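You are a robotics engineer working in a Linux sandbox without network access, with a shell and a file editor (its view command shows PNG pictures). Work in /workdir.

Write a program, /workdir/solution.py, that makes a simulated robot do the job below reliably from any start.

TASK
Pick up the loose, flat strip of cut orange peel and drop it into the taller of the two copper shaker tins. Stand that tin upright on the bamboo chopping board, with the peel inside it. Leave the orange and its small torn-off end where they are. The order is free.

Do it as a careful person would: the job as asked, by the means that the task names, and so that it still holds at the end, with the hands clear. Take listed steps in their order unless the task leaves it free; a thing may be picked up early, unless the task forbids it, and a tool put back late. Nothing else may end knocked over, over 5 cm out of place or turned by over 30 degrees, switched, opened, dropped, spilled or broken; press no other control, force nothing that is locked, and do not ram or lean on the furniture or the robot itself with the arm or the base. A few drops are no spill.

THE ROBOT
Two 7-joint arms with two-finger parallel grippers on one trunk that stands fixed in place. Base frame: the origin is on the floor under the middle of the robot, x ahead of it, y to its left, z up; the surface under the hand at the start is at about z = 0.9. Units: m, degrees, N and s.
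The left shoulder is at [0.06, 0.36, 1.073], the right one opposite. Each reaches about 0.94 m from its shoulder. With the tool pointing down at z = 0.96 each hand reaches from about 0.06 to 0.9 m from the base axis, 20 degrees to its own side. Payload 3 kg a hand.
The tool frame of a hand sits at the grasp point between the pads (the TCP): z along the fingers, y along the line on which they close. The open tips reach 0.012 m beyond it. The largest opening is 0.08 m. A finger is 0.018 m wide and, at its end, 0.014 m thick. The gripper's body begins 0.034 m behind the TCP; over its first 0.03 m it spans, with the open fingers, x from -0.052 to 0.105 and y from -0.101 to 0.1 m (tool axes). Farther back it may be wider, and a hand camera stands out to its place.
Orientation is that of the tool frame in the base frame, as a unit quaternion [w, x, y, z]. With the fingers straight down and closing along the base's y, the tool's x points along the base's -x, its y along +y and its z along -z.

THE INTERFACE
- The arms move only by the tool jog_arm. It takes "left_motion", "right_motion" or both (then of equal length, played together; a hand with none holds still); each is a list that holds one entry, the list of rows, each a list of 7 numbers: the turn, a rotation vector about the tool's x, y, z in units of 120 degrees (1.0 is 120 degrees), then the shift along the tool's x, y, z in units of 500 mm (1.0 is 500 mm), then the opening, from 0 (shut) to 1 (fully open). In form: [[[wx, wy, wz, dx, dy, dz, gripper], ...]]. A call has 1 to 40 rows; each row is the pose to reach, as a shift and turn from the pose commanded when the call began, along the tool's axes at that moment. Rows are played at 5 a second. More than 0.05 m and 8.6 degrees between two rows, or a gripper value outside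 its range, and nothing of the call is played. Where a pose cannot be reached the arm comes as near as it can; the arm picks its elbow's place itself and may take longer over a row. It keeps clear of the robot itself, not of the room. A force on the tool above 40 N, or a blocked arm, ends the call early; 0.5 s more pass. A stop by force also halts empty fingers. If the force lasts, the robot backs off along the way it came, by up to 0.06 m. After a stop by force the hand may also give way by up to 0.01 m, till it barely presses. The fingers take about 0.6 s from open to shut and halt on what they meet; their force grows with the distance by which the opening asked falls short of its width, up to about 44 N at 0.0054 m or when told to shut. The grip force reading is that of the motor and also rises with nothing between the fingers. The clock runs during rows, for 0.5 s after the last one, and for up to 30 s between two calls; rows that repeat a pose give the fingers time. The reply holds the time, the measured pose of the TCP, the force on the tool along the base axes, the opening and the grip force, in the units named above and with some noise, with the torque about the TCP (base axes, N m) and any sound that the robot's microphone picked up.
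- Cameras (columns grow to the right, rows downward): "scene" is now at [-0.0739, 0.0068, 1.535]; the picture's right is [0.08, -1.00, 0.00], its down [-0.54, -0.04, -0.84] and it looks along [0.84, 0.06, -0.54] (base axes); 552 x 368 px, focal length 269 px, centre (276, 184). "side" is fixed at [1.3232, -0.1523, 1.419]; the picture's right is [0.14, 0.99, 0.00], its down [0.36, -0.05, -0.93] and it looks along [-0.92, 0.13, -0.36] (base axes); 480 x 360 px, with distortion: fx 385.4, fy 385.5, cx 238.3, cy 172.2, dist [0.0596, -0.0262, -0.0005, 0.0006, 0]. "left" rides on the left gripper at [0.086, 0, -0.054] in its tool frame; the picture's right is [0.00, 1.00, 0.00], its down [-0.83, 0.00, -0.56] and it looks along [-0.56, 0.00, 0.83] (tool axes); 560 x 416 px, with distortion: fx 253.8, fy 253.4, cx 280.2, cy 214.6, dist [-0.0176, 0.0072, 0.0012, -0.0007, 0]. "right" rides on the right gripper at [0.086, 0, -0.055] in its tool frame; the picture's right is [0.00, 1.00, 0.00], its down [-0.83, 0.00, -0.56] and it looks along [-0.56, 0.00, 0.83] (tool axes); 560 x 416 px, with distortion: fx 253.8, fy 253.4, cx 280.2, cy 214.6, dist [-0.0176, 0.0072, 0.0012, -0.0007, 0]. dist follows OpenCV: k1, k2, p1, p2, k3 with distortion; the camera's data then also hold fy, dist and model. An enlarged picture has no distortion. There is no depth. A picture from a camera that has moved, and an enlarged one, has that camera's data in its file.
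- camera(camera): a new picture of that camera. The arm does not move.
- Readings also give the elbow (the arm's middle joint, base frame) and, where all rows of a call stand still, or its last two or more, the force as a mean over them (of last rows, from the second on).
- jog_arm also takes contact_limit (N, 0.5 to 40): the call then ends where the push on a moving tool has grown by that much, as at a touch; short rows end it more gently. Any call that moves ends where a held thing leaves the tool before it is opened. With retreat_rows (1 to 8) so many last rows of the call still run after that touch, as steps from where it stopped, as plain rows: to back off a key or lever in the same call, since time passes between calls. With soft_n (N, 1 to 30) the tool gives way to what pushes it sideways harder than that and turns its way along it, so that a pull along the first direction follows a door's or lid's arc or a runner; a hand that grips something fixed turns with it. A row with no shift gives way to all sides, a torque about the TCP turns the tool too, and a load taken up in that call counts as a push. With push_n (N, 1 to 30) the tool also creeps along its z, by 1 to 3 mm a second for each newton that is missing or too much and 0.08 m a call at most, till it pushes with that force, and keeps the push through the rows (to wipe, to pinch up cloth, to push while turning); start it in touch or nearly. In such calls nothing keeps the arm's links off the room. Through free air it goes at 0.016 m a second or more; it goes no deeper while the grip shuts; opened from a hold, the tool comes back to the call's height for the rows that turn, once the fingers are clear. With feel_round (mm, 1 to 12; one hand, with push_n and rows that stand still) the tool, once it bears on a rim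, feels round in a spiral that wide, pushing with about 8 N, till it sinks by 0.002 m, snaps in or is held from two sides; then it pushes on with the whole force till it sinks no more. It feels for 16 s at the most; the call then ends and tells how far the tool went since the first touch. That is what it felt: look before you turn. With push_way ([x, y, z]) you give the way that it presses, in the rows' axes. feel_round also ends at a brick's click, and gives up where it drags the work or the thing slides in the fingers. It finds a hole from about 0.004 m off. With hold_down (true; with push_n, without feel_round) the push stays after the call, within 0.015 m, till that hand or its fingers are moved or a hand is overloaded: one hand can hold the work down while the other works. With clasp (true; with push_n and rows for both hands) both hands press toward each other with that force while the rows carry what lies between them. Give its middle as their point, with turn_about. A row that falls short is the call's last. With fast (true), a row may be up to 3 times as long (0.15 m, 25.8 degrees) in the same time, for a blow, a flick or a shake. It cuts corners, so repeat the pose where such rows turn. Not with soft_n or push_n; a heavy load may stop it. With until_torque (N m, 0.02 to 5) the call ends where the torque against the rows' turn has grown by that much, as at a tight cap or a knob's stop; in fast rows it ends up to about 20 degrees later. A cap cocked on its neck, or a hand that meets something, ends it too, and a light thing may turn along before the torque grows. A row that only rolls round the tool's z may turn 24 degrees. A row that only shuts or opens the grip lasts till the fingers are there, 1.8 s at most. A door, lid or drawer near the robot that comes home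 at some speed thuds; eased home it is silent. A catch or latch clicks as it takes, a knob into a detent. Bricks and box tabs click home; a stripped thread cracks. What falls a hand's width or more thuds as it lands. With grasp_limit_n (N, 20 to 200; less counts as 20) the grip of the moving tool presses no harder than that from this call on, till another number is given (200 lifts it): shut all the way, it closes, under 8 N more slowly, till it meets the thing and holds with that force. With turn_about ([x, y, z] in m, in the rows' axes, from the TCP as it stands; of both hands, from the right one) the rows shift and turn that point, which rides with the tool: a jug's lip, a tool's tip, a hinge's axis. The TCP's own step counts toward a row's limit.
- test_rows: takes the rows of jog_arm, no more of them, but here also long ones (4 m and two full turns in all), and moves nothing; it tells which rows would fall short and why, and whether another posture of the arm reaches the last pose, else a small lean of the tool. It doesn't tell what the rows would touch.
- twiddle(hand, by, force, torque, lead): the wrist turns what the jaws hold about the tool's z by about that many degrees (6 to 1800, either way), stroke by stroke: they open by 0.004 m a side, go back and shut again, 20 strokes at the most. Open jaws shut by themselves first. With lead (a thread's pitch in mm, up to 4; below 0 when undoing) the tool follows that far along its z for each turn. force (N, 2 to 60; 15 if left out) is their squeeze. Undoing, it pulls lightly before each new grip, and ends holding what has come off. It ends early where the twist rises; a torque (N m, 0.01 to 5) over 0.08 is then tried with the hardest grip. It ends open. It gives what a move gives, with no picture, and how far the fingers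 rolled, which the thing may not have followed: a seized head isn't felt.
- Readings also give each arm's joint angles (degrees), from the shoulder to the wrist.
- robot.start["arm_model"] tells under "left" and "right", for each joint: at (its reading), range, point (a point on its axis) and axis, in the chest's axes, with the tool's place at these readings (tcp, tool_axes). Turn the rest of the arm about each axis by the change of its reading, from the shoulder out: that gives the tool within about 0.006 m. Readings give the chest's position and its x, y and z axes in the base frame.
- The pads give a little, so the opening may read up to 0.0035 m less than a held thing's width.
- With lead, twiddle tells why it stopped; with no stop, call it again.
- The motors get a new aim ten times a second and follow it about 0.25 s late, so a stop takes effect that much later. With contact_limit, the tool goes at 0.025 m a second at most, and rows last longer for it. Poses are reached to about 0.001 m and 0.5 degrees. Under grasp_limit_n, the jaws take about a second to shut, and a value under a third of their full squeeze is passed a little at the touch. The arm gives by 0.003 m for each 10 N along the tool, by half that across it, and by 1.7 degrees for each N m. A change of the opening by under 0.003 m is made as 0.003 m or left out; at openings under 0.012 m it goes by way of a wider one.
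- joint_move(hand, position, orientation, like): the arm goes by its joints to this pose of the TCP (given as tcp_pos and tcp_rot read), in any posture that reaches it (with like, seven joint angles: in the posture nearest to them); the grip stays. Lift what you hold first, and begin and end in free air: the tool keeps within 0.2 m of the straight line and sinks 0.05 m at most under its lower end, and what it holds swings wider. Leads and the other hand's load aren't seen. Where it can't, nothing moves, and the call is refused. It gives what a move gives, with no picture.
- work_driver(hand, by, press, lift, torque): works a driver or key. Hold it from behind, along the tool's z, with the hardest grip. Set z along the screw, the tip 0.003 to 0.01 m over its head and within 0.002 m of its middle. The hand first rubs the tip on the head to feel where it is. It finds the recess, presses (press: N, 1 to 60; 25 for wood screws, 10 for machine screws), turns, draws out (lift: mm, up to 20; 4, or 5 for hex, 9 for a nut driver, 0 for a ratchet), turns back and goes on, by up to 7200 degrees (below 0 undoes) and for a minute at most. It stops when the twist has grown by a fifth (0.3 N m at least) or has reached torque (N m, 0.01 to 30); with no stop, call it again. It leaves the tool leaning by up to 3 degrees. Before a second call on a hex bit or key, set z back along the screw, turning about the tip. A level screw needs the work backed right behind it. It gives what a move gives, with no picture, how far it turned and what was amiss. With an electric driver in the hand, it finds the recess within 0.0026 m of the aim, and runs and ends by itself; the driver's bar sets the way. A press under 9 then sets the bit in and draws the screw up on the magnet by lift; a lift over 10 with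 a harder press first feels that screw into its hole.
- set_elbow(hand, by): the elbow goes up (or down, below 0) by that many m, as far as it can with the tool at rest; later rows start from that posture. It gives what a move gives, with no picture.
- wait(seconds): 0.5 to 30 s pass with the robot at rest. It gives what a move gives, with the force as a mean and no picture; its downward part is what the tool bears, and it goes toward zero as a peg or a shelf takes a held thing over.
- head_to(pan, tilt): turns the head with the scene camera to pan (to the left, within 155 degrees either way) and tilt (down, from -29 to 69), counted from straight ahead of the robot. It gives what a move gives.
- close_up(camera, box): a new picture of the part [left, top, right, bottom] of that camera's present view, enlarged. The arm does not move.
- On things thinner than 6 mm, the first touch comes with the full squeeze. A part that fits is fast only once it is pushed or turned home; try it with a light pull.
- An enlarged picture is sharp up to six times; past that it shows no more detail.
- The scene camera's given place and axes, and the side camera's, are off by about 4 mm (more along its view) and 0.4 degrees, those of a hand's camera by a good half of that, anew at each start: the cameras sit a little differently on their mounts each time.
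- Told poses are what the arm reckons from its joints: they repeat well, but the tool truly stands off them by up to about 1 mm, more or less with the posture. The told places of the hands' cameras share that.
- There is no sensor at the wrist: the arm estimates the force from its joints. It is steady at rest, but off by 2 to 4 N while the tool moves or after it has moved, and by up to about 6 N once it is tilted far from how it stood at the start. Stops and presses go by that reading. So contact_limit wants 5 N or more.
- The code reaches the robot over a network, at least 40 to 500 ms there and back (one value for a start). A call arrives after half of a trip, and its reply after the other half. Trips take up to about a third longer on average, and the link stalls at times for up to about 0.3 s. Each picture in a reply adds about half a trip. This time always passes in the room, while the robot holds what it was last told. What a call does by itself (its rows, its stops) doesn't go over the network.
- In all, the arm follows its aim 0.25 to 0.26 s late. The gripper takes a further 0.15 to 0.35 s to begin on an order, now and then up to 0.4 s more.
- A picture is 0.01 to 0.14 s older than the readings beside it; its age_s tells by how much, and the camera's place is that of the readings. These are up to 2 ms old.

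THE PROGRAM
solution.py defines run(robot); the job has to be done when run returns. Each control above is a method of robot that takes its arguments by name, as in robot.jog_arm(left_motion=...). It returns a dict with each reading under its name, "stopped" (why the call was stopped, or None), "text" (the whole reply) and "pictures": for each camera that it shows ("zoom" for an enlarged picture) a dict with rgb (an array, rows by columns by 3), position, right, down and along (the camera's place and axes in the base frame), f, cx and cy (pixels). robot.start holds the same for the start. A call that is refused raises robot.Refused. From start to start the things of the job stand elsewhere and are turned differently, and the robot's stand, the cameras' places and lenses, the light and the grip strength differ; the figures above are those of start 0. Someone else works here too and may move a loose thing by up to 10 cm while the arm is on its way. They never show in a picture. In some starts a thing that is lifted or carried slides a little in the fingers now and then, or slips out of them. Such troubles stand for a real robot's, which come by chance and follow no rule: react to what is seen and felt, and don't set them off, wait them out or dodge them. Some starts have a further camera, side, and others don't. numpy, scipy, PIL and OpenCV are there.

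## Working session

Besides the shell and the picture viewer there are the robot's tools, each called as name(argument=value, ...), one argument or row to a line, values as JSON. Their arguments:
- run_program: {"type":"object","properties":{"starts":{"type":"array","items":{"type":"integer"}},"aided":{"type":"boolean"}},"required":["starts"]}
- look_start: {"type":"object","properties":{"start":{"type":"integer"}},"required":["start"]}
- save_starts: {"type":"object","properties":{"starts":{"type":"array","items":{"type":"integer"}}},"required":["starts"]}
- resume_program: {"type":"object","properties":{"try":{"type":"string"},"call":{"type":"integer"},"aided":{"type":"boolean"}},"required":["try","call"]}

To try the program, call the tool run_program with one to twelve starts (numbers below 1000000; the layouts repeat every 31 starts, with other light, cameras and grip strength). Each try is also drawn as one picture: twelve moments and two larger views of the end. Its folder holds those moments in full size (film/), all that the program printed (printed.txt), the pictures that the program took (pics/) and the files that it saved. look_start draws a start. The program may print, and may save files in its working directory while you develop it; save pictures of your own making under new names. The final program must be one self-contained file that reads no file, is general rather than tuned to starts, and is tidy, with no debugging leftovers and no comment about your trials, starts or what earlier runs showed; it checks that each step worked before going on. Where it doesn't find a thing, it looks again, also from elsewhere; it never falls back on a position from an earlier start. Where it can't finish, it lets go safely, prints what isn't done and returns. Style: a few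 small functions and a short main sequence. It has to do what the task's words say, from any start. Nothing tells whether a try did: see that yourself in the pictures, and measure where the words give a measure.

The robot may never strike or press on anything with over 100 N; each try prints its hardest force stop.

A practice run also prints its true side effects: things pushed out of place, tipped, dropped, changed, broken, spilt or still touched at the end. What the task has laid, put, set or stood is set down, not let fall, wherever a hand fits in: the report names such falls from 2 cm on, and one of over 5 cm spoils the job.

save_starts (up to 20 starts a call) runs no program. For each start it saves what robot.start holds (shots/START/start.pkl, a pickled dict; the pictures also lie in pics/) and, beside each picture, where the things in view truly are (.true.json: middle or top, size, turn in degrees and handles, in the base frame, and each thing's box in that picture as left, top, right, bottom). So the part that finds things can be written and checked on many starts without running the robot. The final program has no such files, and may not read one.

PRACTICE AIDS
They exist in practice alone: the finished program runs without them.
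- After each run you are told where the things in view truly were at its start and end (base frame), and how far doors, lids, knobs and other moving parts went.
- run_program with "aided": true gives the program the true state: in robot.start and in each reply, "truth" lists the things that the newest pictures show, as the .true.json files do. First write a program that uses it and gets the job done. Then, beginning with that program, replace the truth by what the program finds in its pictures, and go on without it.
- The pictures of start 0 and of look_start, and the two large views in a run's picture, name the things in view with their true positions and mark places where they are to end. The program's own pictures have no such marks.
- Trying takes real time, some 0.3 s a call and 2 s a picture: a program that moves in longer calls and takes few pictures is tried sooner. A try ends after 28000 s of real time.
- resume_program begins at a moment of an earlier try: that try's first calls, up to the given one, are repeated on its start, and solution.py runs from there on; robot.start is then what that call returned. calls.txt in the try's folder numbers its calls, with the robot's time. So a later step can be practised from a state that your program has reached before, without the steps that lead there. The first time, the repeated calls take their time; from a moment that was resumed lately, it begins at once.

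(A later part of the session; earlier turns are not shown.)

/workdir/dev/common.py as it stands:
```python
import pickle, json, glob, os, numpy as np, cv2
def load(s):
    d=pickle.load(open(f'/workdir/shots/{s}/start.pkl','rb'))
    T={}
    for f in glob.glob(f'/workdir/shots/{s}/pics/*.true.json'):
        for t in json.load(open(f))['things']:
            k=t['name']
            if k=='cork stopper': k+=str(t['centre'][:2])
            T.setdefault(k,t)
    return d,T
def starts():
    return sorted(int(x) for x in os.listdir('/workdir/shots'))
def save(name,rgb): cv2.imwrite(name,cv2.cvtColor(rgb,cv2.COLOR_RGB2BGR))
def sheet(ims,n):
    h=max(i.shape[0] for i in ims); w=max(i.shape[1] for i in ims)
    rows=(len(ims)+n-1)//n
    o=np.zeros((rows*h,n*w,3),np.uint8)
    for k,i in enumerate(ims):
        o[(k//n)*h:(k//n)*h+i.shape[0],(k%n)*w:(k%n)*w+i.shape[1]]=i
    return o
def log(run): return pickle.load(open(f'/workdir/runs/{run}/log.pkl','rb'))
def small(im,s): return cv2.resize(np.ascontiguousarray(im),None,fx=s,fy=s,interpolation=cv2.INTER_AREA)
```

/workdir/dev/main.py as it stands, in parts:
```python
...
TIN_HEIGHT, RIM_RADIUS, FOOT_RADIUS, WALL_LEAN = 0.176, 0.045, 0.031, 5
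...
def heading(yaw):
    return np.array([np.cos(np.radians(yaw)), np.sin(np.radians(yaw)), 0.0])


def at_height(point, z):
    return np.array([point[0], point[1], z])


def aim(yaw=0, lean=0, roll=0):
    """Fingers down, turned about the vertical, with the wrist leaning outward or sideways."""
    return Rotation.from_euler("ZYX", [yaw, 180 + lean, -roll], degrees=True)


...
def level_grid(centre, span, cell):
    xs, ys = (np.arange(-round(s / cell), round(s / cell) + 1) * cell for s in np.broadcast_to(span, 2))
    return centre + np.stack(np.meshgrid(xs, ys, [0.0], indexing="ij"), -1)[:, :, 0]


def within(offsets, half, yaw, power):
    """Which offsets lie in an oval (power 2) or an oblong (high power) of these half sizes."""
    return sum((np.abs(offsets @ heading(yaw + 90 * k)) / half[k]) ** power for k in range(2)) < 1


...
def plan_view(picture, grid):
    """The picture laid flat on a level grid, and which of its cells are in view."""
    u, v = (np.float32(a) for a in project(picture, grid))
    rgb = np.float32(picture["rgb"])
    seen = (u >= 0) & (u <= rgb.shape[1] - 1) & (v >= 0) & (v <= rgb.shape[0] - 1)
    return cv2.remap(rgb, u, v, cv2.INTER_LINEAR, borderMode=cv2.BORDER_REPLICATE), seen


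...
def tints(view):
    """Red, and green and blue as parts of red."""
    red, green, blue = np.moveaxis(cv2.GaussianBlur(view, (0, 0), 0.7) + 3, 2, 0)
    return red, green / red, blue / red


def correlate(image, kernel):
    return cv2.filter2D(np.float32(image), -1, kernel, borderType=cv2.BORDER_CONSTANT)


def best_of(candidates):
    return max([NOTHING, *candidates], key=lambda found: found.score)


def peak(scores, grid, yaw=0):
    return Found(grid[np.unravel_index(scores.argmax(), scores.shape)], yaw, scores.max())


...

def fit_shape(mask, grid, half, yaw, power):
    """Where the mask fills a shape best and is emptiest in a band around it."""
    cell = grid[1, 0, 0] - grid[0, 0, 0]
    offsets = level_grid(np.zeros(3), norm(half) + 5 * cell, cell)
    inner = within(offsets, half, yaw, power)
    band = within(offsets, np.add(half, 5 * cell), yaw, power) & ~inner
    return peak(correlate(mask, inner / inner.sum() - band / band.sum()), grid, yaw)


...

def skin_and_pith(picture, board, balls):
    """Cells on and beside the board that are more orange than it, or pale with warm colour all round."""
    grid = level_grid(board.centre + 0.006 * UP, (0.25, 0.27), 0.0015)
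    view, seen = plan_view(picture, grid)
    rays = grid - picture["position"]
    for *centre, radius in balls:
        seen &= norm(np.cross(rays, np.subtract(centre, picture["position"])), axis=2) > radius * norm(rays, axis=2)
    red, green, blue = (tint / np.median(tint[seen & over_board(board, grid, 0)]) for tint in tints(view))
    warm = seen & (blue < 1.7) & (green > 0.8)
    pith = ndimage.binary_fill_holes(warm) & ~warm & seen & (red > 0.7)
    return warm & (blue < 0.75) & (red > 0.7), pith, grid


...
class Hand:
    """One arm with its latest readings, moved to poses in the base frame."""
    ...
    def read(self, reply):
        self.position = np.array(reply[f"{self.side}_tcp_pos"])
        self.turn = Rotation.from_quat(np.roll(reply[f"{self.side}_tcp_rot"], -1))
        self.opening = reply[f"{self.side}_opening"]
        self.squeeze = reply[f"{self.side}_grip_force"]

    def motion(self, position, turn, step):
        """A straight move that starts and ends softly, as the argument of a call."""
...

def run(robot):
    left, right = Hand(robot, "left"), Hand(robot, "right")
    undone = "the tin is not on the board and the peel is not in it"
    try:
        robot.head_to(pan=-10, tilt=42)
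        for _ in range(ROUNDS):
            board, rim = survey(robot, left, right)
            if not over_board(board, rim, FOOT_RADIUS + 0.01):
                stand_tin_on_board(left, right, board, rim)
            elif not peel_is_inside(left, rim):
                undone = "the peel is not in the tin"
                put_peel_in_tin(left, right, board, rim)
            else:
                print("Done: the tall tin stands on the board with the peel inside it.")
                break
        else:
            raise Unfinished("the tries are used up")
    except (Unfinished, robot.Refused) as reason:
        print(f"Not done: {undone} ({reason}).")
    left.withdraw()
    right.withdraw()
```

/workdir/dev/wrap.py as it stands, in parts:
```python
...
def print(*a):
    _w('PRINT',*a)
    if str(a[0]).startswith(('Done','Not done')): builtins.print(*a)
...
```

View /workdir/runs/019_start37/film.png

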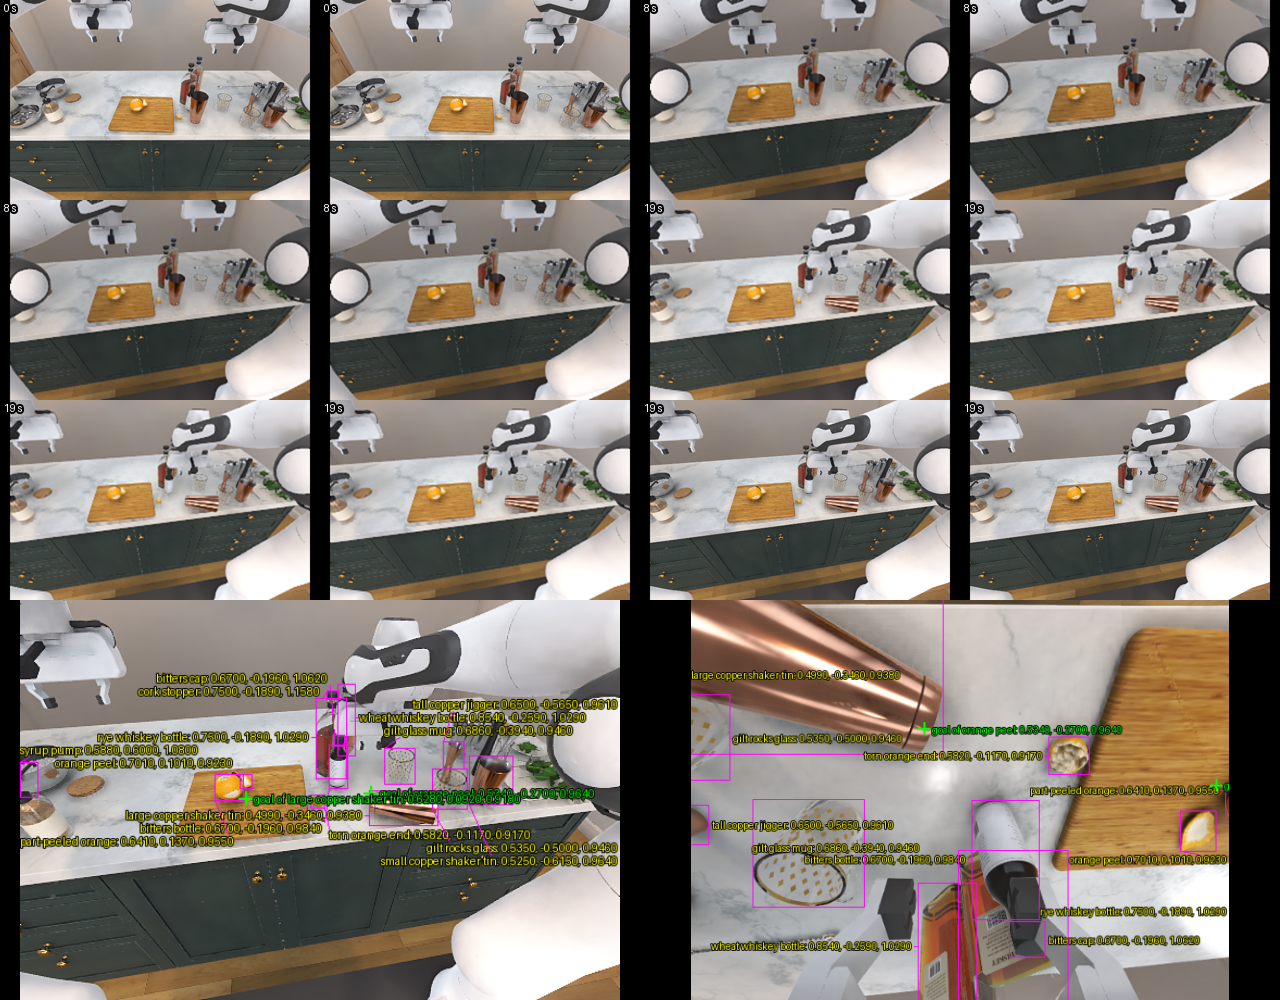

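```bash
cd /workdir; python - <<'E'
src=open('/workdir/dev/main.py').read()
src=src[:src.index('def run(robot):')]
src+='''
def run(robot):
    right = Hand(robot, "right"); right.asked=0.04
    for z in np.arange(1.195,1.10,-0.015):
        r=robot.jog_arm(**right.motion(np.array([0.5623, -0.2534, z]), aim(roll=WALL_LEAN), 0.01), contact_limit=6)
        right.read(r)
        t=[t for t in robot.camera(camera='right')['truth'] if t['name'].startswith('large')]
        print(r['time_s'],right.position,r['right_contact_force'],[(x['centre'],x.get('tilt')) for x in t], [l for l in r['text'].split('\\n') if 'sound' in l or 'thud' in l])
'''
open('/workdir/solution.py','w').write(src)
E
```

```text
(no output)
```

resume_program(
  try="018_start37",
  call=11,
  aided=true,
)

```text
start 37: the program ran to its end; ended at 25 s after 14 calls; force stops 0; side effects: tin large tipped; picture: runs/020_start37/film.png
truly, at the start (base frame, m): orange peel middle [0.701, 0.101, 0.923]; large copper shaker tin middle [0.562, -0.21, 0.988], turned -95.0 degrees; chopping board top [0.628, 0.092, 0.918], turned 88.0 degrees; cork stopper middle [0.75, -0.189, 1.158], turned 129.0 degrees; bitters cap middle [0.67, -0.196, 1.062], turned 112.0 degrees; cork stopper middle [0.854, -0.259, 1.158], turned 142.0 degrees; bitters bottle middle [0.67, -0.196, 0.984], turned 112.0 degrees; rye whiskey bottle middle [0.75, -0.189, 1.029], turned 129.0 degrees; gilt glass mug middle [0.686, -0.394, 0.946], turned 18.0 degrees; wheat whiskey bottle middle [0.854, -0.259, 1.029], turned 142.0 degrees; torn orange end middle [0.582, -0.117, 0.917], turned 90.0 degrees; gilt rocks glass middle [0.535, -0.5, 0.946], turned 110.0 degrees; tall copper jigger middle [0.65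, -0.565, 0.961], turned 90.0 degrees; part-peeled orange middle [0.641, 0.137, 0.955], turned 90.0 degrees; half-lifted orange peel middle [0.668, 0.113, 0.968], turned 90.0 degrees
truly, at the end (base frame, m): orange peel middle [0.701, 0.101, 0.923]; large copper shaker tin middle [0.499, -0.346, 0.938], turned -39.0 degrees; chopping board top [0.628, 0.092, 0.918], turned 88.0 degrees; bitters cap middle [0.67, -0.196, 1.062], turned 112.0 degrees; bitters bottle middle [0.67, -0.196, 0.984], turned 112.0 degrees; cork stopper middle [0.75, -0.189, 1.158], turned 129.0 degrees; rye whiskey bottle middle [0.75, -0.189, 1.029], turned 129.0 degrees; torn orange end middle [0.582, -0.117, 0.917], turned 90.0 degrees; gilt glass mug middle [0.686, -0.394, 0.946], turned 18.0 degrees; cork stopper middle [0.854, -0.259, 1.158], turned 142.0 degrees; gilt rocks glass middle [0.535, -0.5, 0.946], turned 110.0 degrees; wheat whiskey bottle middle [0.854, -0.259, 1.029], turned 142.0 degrees; syrup pump middle [0.588, 0.6, 1.08], slid to -0.0 (shut 0.0, open 0.013); tall copper jigger middle [0.65, -0.565, 0.961], turned 90.0 degrees; small copper shaker tin middle [0.525, -0.615, 0.964], turned 90.0 degrees; part-peeled orange middle [0.641, 0.137, 0.955], turned 90.0 degrees
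truly, parts that move: syrup pump slides from 0 (shut) to 13 (open) mm: -0 at the start, -0 to -0 on the way, -0 at the end
14.9 [ 0.5621 -0.2541  1.1954] [1.0, -1.4, 1.3] [([0.562, -0.21, 0.988], 0)] []
16.5 [ 0.5624 -0.2531  1.1798] [1.2, 1.1, 1.1] [([0.562, -0.21, 0.988], 0)] []
18.1 [ 0.5622 -0.2532  1.1646] [0.3, 0.9, 1.8] [([0.562, -0.21, 0.988], 0)] []
19.6 [ 0.5623 -0.2532  1.1499] [1.8, -0.7, 2.0] [([0.562, -0.21, 0.988], 0)] []
21.2 [ 0.5623 -0.2538  1.135 ] [0.9, 0.6, 1.5] [([0.536, -0.266, 0.993], 12)] []
22.8 [ 0.5626 -0.2539  1.1201] [1.1, 0.0, 1.6] [([0.499, -0.346, 0.938], 85)] []
24.6 [ 0.5618 -0.2529  1.1052] [0.8, -1.7, 2.2] [([0.499, -0.346, 0.938], 85)] []
```

```bash
cd /workdir; python - <<'E'
src=open('/workdir/dev/main.py').read()
src=src[:src.index('def run(robot):')]
src+='''
def run(robot):
    right = Hand(robot, "right"); right.asked=0.0
    p=right.position.copy()
    def rep(r):
        right.read(r)
        c=robot.camera(camera='right')
        t=[t for t in c['truth'] if t['name'].startswith('large')]
        print(r['time_s'],right.position,r['right_contact_force'],r['right_opening'],r['right_grip_force'],[(x['centre'],x.get('tilt')) for x in t], r['stopped'])
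    for d in ([0,0,0.01],[0,0,0.02],[0,0,0.03],[0,0,0.04],[0,0,0.05],[0,0,0.06],[0,0,0.075],[0,0.05,0.075],[0,0.1,0.075],[0,0.15,0.075],[0,0.2,0.075],[0,0.25,0.075]):
        rep(robot.jog_arm(**right.motion(p+d, right.turn, 0.02)))
'''
open('/workdir/solution.py','w').write(src)
E
```

```text
(no output)
```

resume_program(
  try="018_start40",
  call=15,
  aided=true,
)

```text
start 40: the program ran to its end; ended at 42 s after 24 calls; force stops 0; side effects: tin large is still touched; picture: runs/021_start40/film.png
truly, at the start (base frame, m): orange peel middle [0.701, 0.151, 0.923]; large copper shaker tin middle [0.529, -0.212, 0.988], turned 85.0 degrees; chopping board top [0.628, 0.142, 0.918], turned 88.0 degrees; cork stopper middle [0.75, -0.139, 1.158], turned 129.0 degrees; bitters cap middle [0.67, -0.146, 1.062], turned 112.0 degrees; half-lifted orange peel middle [0.668, 0.163, 0.968], turned 90.0 degrees; part-peeled orange middle [0.641, 0.187, 0.955], turned 90.0 degrees
truly, at the end (base frame, m): orange peel middle [0.701, 0.151, 0.923]; large copper shaker tin middle [0.53, 0.033, 1.055], turned 80.0 degrees; chopping board top [0.628, 0.142, 0.918], turned 88.0 degrees; bitters cap middle [0.67, -0.146, 1.062], turned 112.0 degrees; torn orange end middle [0.582, -0.067, 0.917], turned 90.0 degrees; bitters bottle middle [0.67, -0.146, 0.984], turned 112.0 degrees; cork stopper middle [0.75, -0.139, 1.158], turned 129.0 degrees; half-lifted orange peel middle [0.668, 0.163, 0.968], turned 90.0 degrees; bamboo chopping board middle [0.628, 0.142, 0.909], turned 88.0 degrees; part-peeled orange middle [0.641, 0.187, 0.955], turned 90.0 degrees; rye whiskey bottle middle [0.75, -0.139, 1.029], turned 129.0 degrees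; syrup pump middle [0.588, 0.65, 1.08], slid to -0.0 (shut 0.0, open 0.013); cork stopper middle [0.854, -0.209, 1.158], turned 142.0 degrees; wheat whiskey bottle middle [0.854, -0.209, 1.029], turned 142.0 degrees; gilt glass mug middle [0.686, -0.344, 0.946], turned 18.0 degrees; syrup dispenser middle [0.57, 0.65, 0.973], turned 90.0 degrees
truly, parts that move: syrup pump slides from 0 (shut) to 13 (open) mm: -0 at the start, -0 to -0 on the way, -0 at the end
25.0 [ 0.5298 -0.2602  1.067 ] [1.8, 0.4, -1.1] 0.0042 33.1 [([0.531, -0.218, 0.99], 1)] None
27.1 [ 0.5292 -0.26    1.0769] [0.4, 1.5, -4.4] 0.0042 33.3 [([0.53, -0.218, 1.0], 1)] None
28.5 [ 0.5286 -0.26    1.0866] [0.7, 0.4, -4.5] 0.0042 33.1 [([0.53, -0.218, 1.01], 1)] None
29.9 [ 0.5296 -0.2601  1.0972] [0.4, 0.5, -5.1] 0.0042 33.5 [([0.531, -0.218, 1.02], 1)] None
31.3 [ 0.5294 -0.2599  1.1077] [0.0, 1.0, -4.2] 0.0042 32.5 [([0.531, -0.218, 1.031], 1)] None
32.7 [ 0.5292 -0.26    1.1171] [0.7, 0.7, -3.0] 0.0042 33.2 [([0.53, -0.218, 1.04], 1)] None
34.0 [ 0.5297 -0.2599  1.1317] [1.0, 0.1, -4.1] 0.0042 32.9 [([0.531, -0.218, 1.055], 1)] None
35.6 [ 0.5285 -0.2092  1.1324] [1.0, -1.3, -1.3] 0.0042 33.3 [([0.529, -0.167, 1.056], 0)] None
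37.2 [ 0.5292 -0.1609  1.1324] [-0.1, 0.8, -1.7] 0.0035 33.1 [([0.53, -0.118, 1.055], 0)] None
38.8 [ 0.5298 -0.1095  1.1316] [0.8, -1.3, -3.0] 0.0035 33.0 [([0.53, -0.067, 1.055], 0)] None
40.4 [ 0.5294 -0.0597  1.1321] [1.1, -1.3, -2.6] 0.0035 33.1 [([0.53, -0.017, 1.055], 0)] None
41.9 [ 0.5296 -0.0103  1.1328] [2.1, -2.1, -2.1] 0.0035 32.6 [([0.53, 0.032, 1.056], 0)] None
```

```bash
cd /workdir; ls runs/021_start40/pics | head; python - <<'E'
import sys; sys.path.insert(0,'dev')
from common import *
import glob
f=sorted(glob.glob('runs/021_start40/pics/*right.png'))
ims=[cv2.imread(x)[...,::-1] for x in (f[0],f[6])]
g=sorted(glob.glob('runs/018_start38/pics/*right.png')); print(g)
h=sorted(glob.glob('runs/018_start37/pics/*.png')); print(h)
k=sorted(glob.glob('runs/018_start32/pics/*right.png'))
ims+=[cv2.imread(x)[...,::-1] for x in (g[3],[x for x in h if 'right' in x][3],k[3],[x for x in h if 'scene' in x][1])]
save('dev/s.png',sheet(ims,3))
E
```

```text
021_right.json
021_right.png
023_right.json
023_right.png
025_right.json
025_right.png
027_right.json
027_right.png
030_right.json
030_right.png
['runs/018_start38/pics/000_right.png', 'runs/018_start38/pics/005_right.png', 'runs/018_start38/pics/013_right.png', 'runs/018_start38/pics/016_right.png', 'runs/018_start38/pics/023_right.png', 'runs/018_start38/pics/028_right.png', 'runs/018_start38/pics/035_right.png']
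['runs/018_start37/pics/000_left.png', 'runs/018_start37/pics/000_right.png', 'runs/018_start37/pics/000_scene.png', 'runs/018_start37/pics/000_side.png', 'runs/018_start37/pics/004_left.png', 'runs/018_start37/pics/005_right.png', 'runs/018_start37/pics/006_scene.png', 'runs/018_start37/pics/008_left.png', 'runs/018_start37/pics/012_right.png', 'runs/018_start37/pics/015_right.png', 'runs/018_start37/pics/021_left.png', 'runs/018_start37/pics/022_right.png', 'runs/018_start37/pics/023_scene.png', 'runs/018_start37/pics/026_left.png', 'runs/018_start37/pics/027_right.png', 'runs/018_start37/pics/028_scene.png', 'runs/018_start37/pics/032_left.png', 'runs/018_start37/pics/033_right.png', 'runs/018_start37/pics/034_scene.png']
```

View /workdir/dev/s.png

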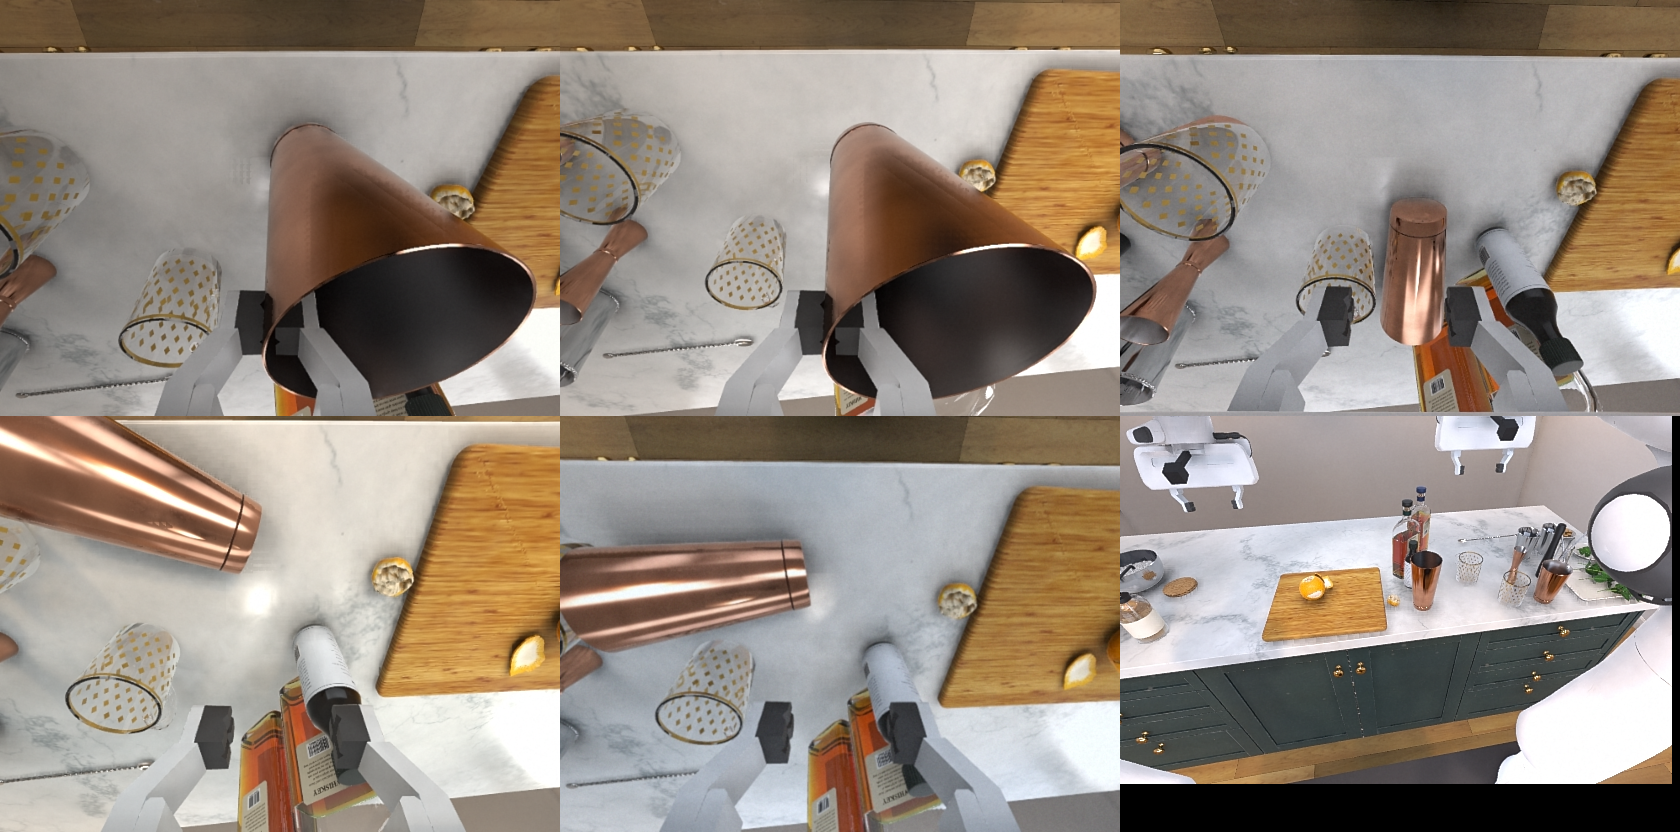

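```bash
cd /workdir/dev; cat > t11.py <<'E'
from common import *
from main import *
runs=['018_start32','018_start37','018_start38','018_start40']
ims=[]
for r in runs:
    L=[e for e in log(r) if e['tag'].startswith('survey')][3:6]
    print(r,L[-1]['truth']['large copper shaker tin'])
    grid=level_grid(np.array([0.6,-0.05,0.945]),(0.28,0.6),0.003)
    for e in L:
        v,seen=plan_view(e['pic'],grid)
        v=v*seen[...,None]
        red,green,blue=tints(v)
        g0,b0=np.percentile(green[seen],75),np.percentile(blue[seen],75)
        green/=g0; blue/=b0
        m=seen&(green<0.9)&((green-blue)<0.8*(1-green))
        o=np.uint8(v); ims.append(np.vstack([o[::-1,::-1],np.uint8(m[::-1,::-1,None]*np.ones(3)*255)]))
save('s.png',small(sheet(ims,3),0.95))
E
python t11.py
```

```text
018_start32 {'name': 'large copper shaker tin', 'centre': [0.507, -0.273, 0.938], 'size': [0.092, 0.09, 0.176], 'yaw': 6.0, 'tilt': 85, 'foot_top_z': [0.882, 0.994]}
018_start37 {'name': 'large copper shaker tin', 'centre': [0.499, -0.346, 0.938], 'size': [0.092, 0.09, 0.176], 'yaw': -39.0, 'tilt': 85, 'foot_top_z': [0.872, 1.004]}
018_start38 {'name': 'large copper shaker tin', 'centre': [0.63, -0.21, 0.938], 'size': [0.092, 0.09, 0.176], 'yaw': -107.0, 'tilt': 85, 'foot_top_z': [0.873, 1.003]}
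018_start40 {'name': 'large copper shaker tin', 'centre': [0.552, 0.01, 0.956], 'size': [0.092, 0.09, 0.176], 'yaw': 19.0, 'tilt': 85, 'foot_top_z': [0.893, 1.019]}
```

View /workdir/dev/s.png

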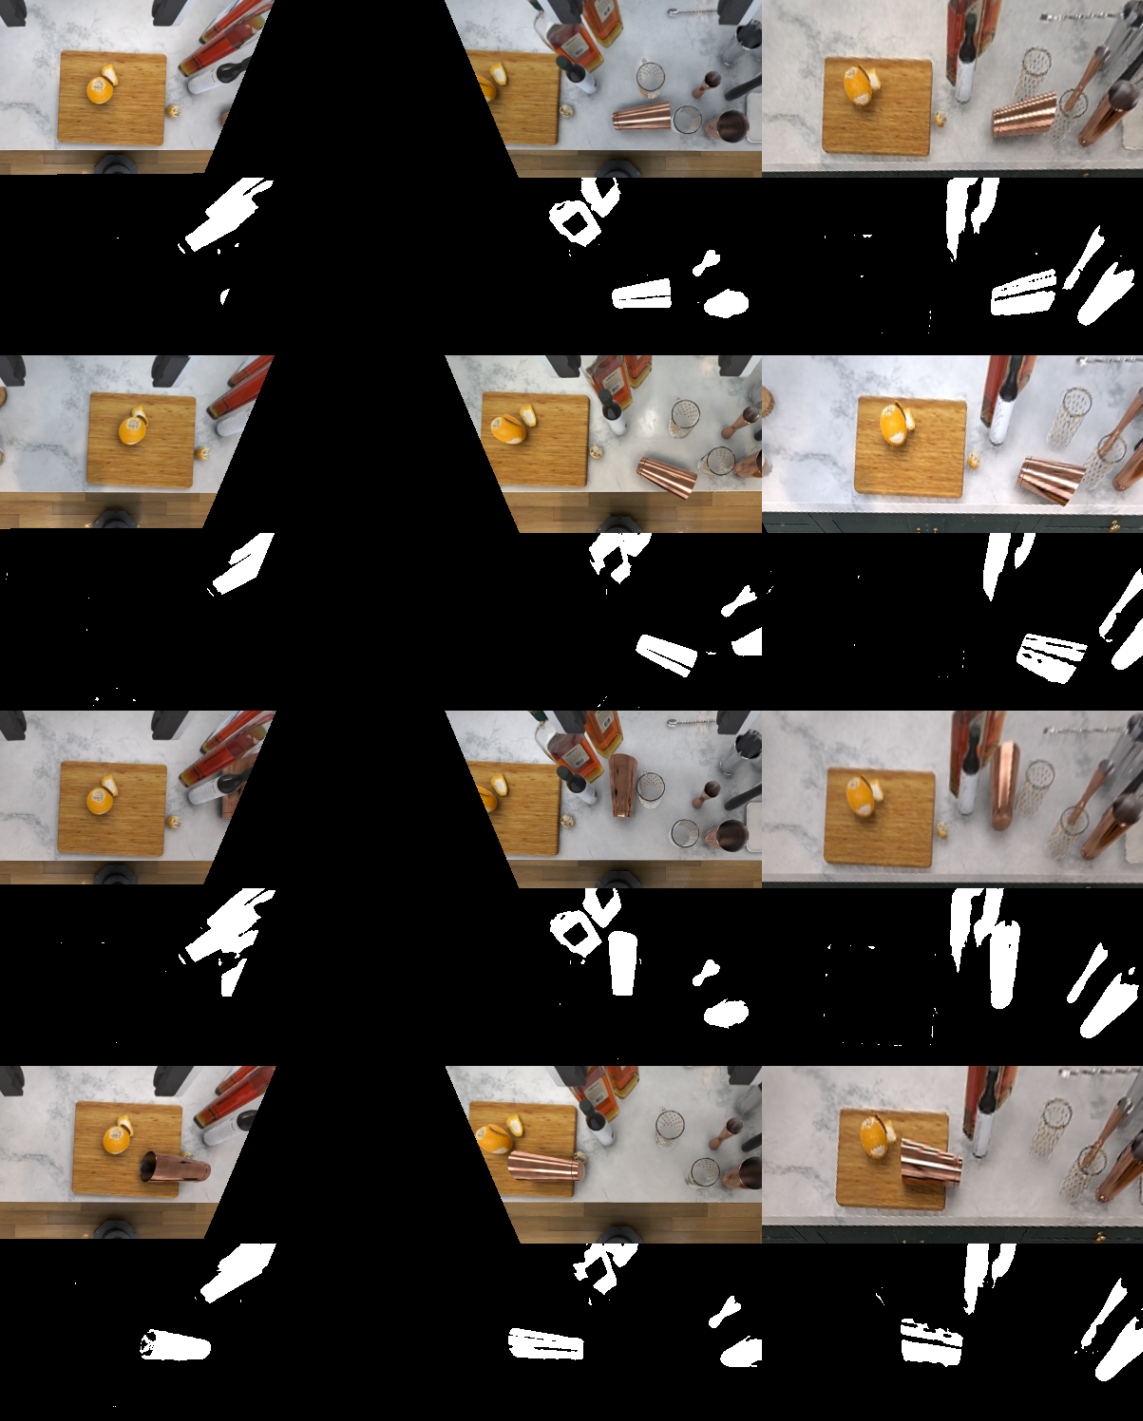

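```bash
cd /workdir/dev; python - <<'E'
s=open('main.py').read()
s=s.replace('''def within(offsets, half, yaw, power):
    """Which offsets lie in an oval (power 2) or an oblong (high power) of these half sizes."""
    return sum((np.abs(offsets @ heading(yaw + 90 * k)) / half[k]) ** power for k in range(2)) < 1
''','''def within(offsets, half, yaw, power, flare=0):
    """Which offsets lie in an oval (power 2) or an oblong (high power) of these half sizes."""
    along, across = offsets @ heading(yaw), offsets @ heading(yaw + 90)
    return (along / half[0]) ** power + (across / (half[1] + flare * along)) ** power < 1
''')
s=s.replace('''def fit_shape(mask, grid, half, yaw, power):''','''def fit_shape(mask, grid, half, *shape):''')
s=s.replace('''    inner = within(offsets, half, yaw, power)
    band = within(offsets, np.add(half, 5 * cell), yaw, power) & ~inner
    return peak(correlate(mask, inner / inner.sum() - band / band.sum()), grid, yaw)
''','''    inner = within(offsets, half, yaw, power, flare)
    band = within(offsets, np.add(half, 5 * cell), yaw, power, flare) & ~inner
    return peak(correlate(mask, inner / inner.sum() - band / band.sum()), grid, yaw)
''').replace('def fit_shape(mask, grid, half, *shape):','def fit_shape(mask, grid, half, yaw, power, flare=0):')
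s=s.replace('''def skin_and_pith(''','''def copper(picture, grid):
    """Cells that are redder than the counter and less yellow than wood, with their glints filled in."""
    view, seen = plan_view(picture, grid)
    _, green, blue = tints(view)
    _, white_green, white_blue = (np.percentile(tint, 75) for tint in tints(np.float32(picture["rgb"])))
    green, blue = green / white_green, blue / white_blue
    return ndimage.binary_closing(seen & (green < 0.9) & (green - blue < 0.8 * (1 - green)), iterations=3)


def find_fallen_tin(pictures, centre, span, cell):
    """The middle of the tall tin on its side, with the yaw from its foot to its mouth."""
    grid = level_grid(centre, span, cell)
    mask = np.median([copper(picture, grid) for picture in pictures], axis=0)
    half = TIN_HEIGHT / 2, (RIM_RADIUS + FOOT_RADIUS) / 2
    return best_of(fit_shape(mask, grid, half, yaw, 20, FLARE) for yaw in range(-180, 180, 3))


def skin_and_pith(''')
s=s.replace('''PINCH = ''','''FLARE = (RIM_RADIUS - FOOT_RADIUS) / TIN_HEIGHT
PINCH = ''',1)
open('main.py','w').write(s)
E
cat > t12.py <<'E'
from common import *
from main import *
import time,sys
mid=np.array([0.6,-0.05,0.945])
for r in sorted(os.listdir('../runs')):
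    if not r.startswith(('017','018')): continue
    S=[e for e in log(r) if e['tag'].startswith('survey')]
    out=[]
    for k in range(0,len(S),3):
        t=S[k+2]['truth']['large copper shaker tin']
        t0=time.time(); f=find_fallen_tin([e['pic'] for e in S[k:k+3]],mid,(0.28,0.6),0.003)
        if t['tilt']>45:
            print(r,'LYING',t['centre'],np.round(f.centre,3),f.yaw,round(f.score,2),round(time.time()-t0,2))
            g=find_fallen_tin([S[k+1]['pic']],at_height(f.centre,t['centre'][2]),0.13,0.0015)
            print('      fine',np.round(g.centre-t['centre'],4),g.yaw,round(g.score,2))
        else: out.append(round(float(f.score),2))
    print(r,out)
E
python t12.py
```

```text
017_start21 [0.6, 0.61, 0.61]
017_start22 [0.62, 0.61, 0.62, 0.63]
017_start23 [0.55, 0.57, 0.55]
017_start24 [0.58, 0.5, 0.6, 0.6]
017_start25 [0.54, 0.54, 0.55, 0.54]
017_start26 [0.62, 0.62, 0.61]
017_start27 [0.61, 0.62, 0.61]
017_start28 [0.55, 0.56, 0.54]
018_start29 [0.66, 0.68, 0.68]
018_start30 [0.57, 0.65, 0.64]
018_start31 [0.61, 0.65, 0.65]
018_start32 LYING [0.507, -0.273, 0.938] [ 0.507 -0.272  0.945] -84 0.89 0.76
      fine [ 0.0015 -0.0035  0.    ] -84 0.74
018_start32 LYING [0.507, -0.273, 0.938] [ 0.507 -0.266  0.945] -84 0.84 0.76
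      fine [0.   0.01 0.  ] -84 0.75
018_start32 LYING [0.507, -0.273, 0.938] [ 0.507 -0.269  0.945] -84 0.85 0.77
      fine [0.   0.01 0.  ] -84 0.74
018_start32 [0.56]
018_start33 [0.61, 0.61, 0.6]
018_start34 [0.6, 0.6, 0.61]
018_start35 [0.71, 0.7, 0.7]
018_start36 [0.64, 0.63, 0.64]
018_start37 LYING [0.499, -0.346, 0.938] [ 0.498 -0.35   0.945] -114 0.9 0.76
      fine [0.005 0.008 0.   ] -114 0.75
018_start37 LYING [0.499, -0.346, 0.938] [ 0.501 -0.344  0.945] -114 0.83 0.77
      fine [0.0035 0.0065 0.    ] -114 0.77
018_start37 LYING [0.499, -0.346, 0.938] [ 0.498 -0.353  0.945] -114 0.78 0.77
      fine [0.008  0.0155 0.    ] -114 0.67
018_start37 [0.61]
018_start38 LYING [0.63, -0.21, 0.938] [ 0.627 -0.209  0.945] -3 0.75 0.74
      fine [-0.003  -0.0005  0.    ] 0 0.74
018_start38 LYING [0.63, -0.21, 0.938] [ 0.621 -0.209  0.945] -3 0.61 0.74
      fine [0.033 0.007 0.   ] -171 0.57
018_start38 LYING [0.63, -0.21, 0.938] [ 0.63  -0.209  0.945] 0 0.78 0.75
      fine [ 0.     -0.0005  0.    ] 0 0.75
018_start38 [0.63]
018_start39 [0.63, 0.63, 0.63]
018_start40 LYING [0.552, 0.01, 0.956] [ 0.555 -0.002  0.945] 84 0.71 0.73
      fine [-0.     -0.0165  0.    ] 84 0.79
018_start40 LYING [0.552, 0.01, 0.956] [ 0.555 -0.011  0.945] 84 0.72 0.73
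      fine [-0.0015 -0.03    0.    ] 84 0.78
018_start40 LYING [0.552, 0.01, 0.956] [ 0.552 -0.011  0.945] 84 0.71 0.76
      fine [ 0.0015 -0.0105  0.    ] 84 0.78
018_start40 [0.65]
```

```bash
cd /workdir/dev; cat > t13.py <<'E'
from common import *
from main import *
for r in ['018_start32','018_start37','018_start38','018_start40']:
    S=[e for e in log(r) if e['tag'].startswith('survey')][3:6]
    T=S[-1]['truth']; t=T['large copper shaker tin']
    yaw={'32':-84,'37':-114,'38':0,'40':84}[r[-2:]]
    for e in S:
        p=e['pic']
        grid=level_grid(np.array([0.6,-0.05,0.945]),(0.28,0.6),0.003)
        v,seen=plan_view(p,grid); red,g,b=tints(v)
        _,wg,wb=(np.percentile(x,75) for x in tints(np.float32(p['rgb']))); g/=wg; b/=wb
        m=seen&(g<.9)&(g-b<.8*(1-g))
        tin=within(grid-t['centre'],(.08,.03),yaw,20)&m
        wh=m&(grid[...,0]>T['rye whiskey bottle']['centre'][0]-.04)&~ndimage.binary_dilation(tin,iterations=12)&(grid[...,1]>-.3)
        f=lambda a,m: np.round(np.percentile(a[m],[5,25,50,75,95]),2) if m.any() else None
        print(r[-2:],e['cam'],round(wg,2),round(wb,2),'tin b',f(b,tin),'whiskey b',f(b,wh))
E
python t13.py
```

```text
32 left 1.01 1.03 tin b None whiskey b [0.15 0.26 0.39 0.58 0.8 ]
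32 right 1.04 1.08 tin b [0.53 0.56 0.61 0.66 0.8 ] whiskey b [0.18 0.27 0.4  0.65 0.8 ]
32 scene 0.98 0.97 tin b [0.47 0.52 0.59 0.66 0.73] whiskey b [0.31 0.4  0.47 0.61 0.77]
37 left 1.02 1.05 tin b None whiskey b [0.14 0.22 0.33 0.48 0.77]
37 right 1.0 0.97 tin b [0.51 0.53 0.6  0.66 0.75] whiskey b [0.2  0.35 0.5  0.65 0.8 ]
37 scene 1.02 1.06 tin b [0.49 0.53 0.59 0.69 0.77] whiskey b [0.29 0.41 0.5  0.64 0.81]
38 left 0.98 0.99 tin b [0.48 0.51 0.54 0.6  0.82] whiskey b [0.15 0.25 0.39 0.57 0.81]
38 right 1.0 1.01 tin b [0.48 0.53 0.54 0.55 0.61] whiskey b [0.15 0.23 0.35 0.68 0.82]
38 scene 0.97 0.97 tin b [0.5  0.54 0.58 0.65 0.72] whiskey b [0.29 0.39 0.51 0.64 0.78]
40 left 0.97 0.97 tin b [0.5  0.54 0.56 0.57 0.64] whiskey b [0.11 0.2  0.31 0.47 0.72]
40 right 0.98 0.96 tin b [0.51 0.53 0.58 0.64 0.72] whiskey b [0.14 0.23 0.35 0.62 0.77]
40 scene 0.95 0.95 tin b [0.39 0.52 0.59 0.66 0.7 ] whiskey b [0.25 0.37 0.46 0.63 0.81]
```

```bash
cd /workdir/dev; python - <<'E'
s=open('main.py').read()
old=s[s.index('def copper('):s.index('def find_fallen_tin(')]
new='''def copper(picture, grid):
    """Cells that are redder than the counter or wood and paler than whiskey, with their glints filled in."""
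    view, seen = plan_view(picture, grid)
    green, blue = (tint / np.percentile(white, 75) for tint, white in zip(tints(view)[1:], tints(picture["rgb"])[1:]))
    reddish = seen & (green < 0.9) & (green - blue < 0.8 * (1 - green))
    amber = ndimage.binary_dilation(ndimage.binary_opening(reddish & (blue < 0.43)), iterations=2)
    return ndimage.binary_closing(reddish & ~amber, iterations=3)


'''
s=s.replace(old,new).replace("cv2.GaussianBlur(view, (0, 0), 0.7) + 3","cv2.GaussianBlur(np.float32(view), (0, 0), 0.7) + 3")
open('main.py','w').write(s)
E
python t12.py
```

```text
017_start21 [0.39, 0.22, 0.23]
017_start22 [0.37, 0.38, 0.28, 0.28]
017_start23 [0.28, 0.24, 0.25]
017_start24 [0.49, 0.47, 0.16, 0.16]
017_start25 [0.24, 0.27, 0.23, 0.23]
017_start26 [0.33, 0.26, 0.25]
017_start27 [0.2, 0.21, 0.21]
017_start28 [0.3, 0.27, 0.26]
018_start29 [0.28, 0.23, 0.23]
018_start30 [0.48, 0.26, 0.27]
018_start31 [0.41, 0.24, 0.24]
018_start32 LYING [0.507, -0.273, 0.938] [ 0.507 -0.272  0.945] -84 0.89 0.66
      fine [ 0.0015 -0.0035  0.    ] -84 0.74
018_start32 LYING [0.507, -0.273, 0.938] [ 0.507 -0.266  0.945] -84 0.84 0.66
      fine [0.   0.01 0.  ] -84 0.75
018_start32 LYING [0.507, -0.273, 0.938] [ 0.507 -0.269  0.945] -84 0.85 0.67
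      fine [0.   0.01 0.  ] -84 0.74
018_start32 [0.43]
018_start33 [0.24, 0.23, 0.23]
018_start34 [0.27, 0.28, 0.28]
018_start35 [0.28, 0.28, 0.27]
018_start36 [0.27, 0.27, 0.27]
018_start37 LYING [0.499, -0.346, 0.938] [ 0.498 -0.353  0.945] -111 0.92 0.72
      fine [0.005 0.005 0.   ] -111 0.76
018_start37 LYING [0.499, -0.346, 0.938] [ 0.501 -0.344  0.945] -111 0.83 0.72
      fine [0.0035 0.0065 0.    ] -114 0.76
018_start37 LYING [0.499, -0.346, 0.938] [ 0.498 -0.353  0.945] -111 0.77 0.71
      fine [0.005  0.0065 0.    ] -111 0.64
018_start37 [0.35]
018_start38 LYING [0.63, -0.21, 0.938] [ 0.63  -0.209  0.945] -3 0.74 0.75
      fine [-0.003  -0.0005  0.    ] 0 0.71
018_start38 LYING [0.63, -0.21, 0.938] [ 0.627 -0.212  0.945] 0 0.62 0.71
      fine [0.039 0.007 0.   ] -168 0.55
018_start38 LYING [0.63, -0.21, 0.938] [ 0.63  -0.209  0.945] -3 0.77 0.71
      fine [ 0.     -0.0005  0.    ] 0 0.69
018_start38 [0.25]
018_start39 [0.45, 0.22, 0.21]
018_start40 LYING [0.552, 0.01, 0.956] [ 0.555 -0.002  0.945] 84 0.73 0.7
      fine [-0.     -0.0165  0.    ] 84 0.76
018_start40 LYING [0.552, 0.01, 0.956] [ 0.555 -0.011  0.945] 84 0.77 0.72
      fine [-0.0015 -0.03    0.    ] 84 0.76
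018_start40 LYING [0.552, 0.01, 0.956] [ 0.555 -0.011  0.945] 84 0.73 0.72
      fine [0.006  0.0195 0.    ] 87 0.76
018_start40 [0.24]
```

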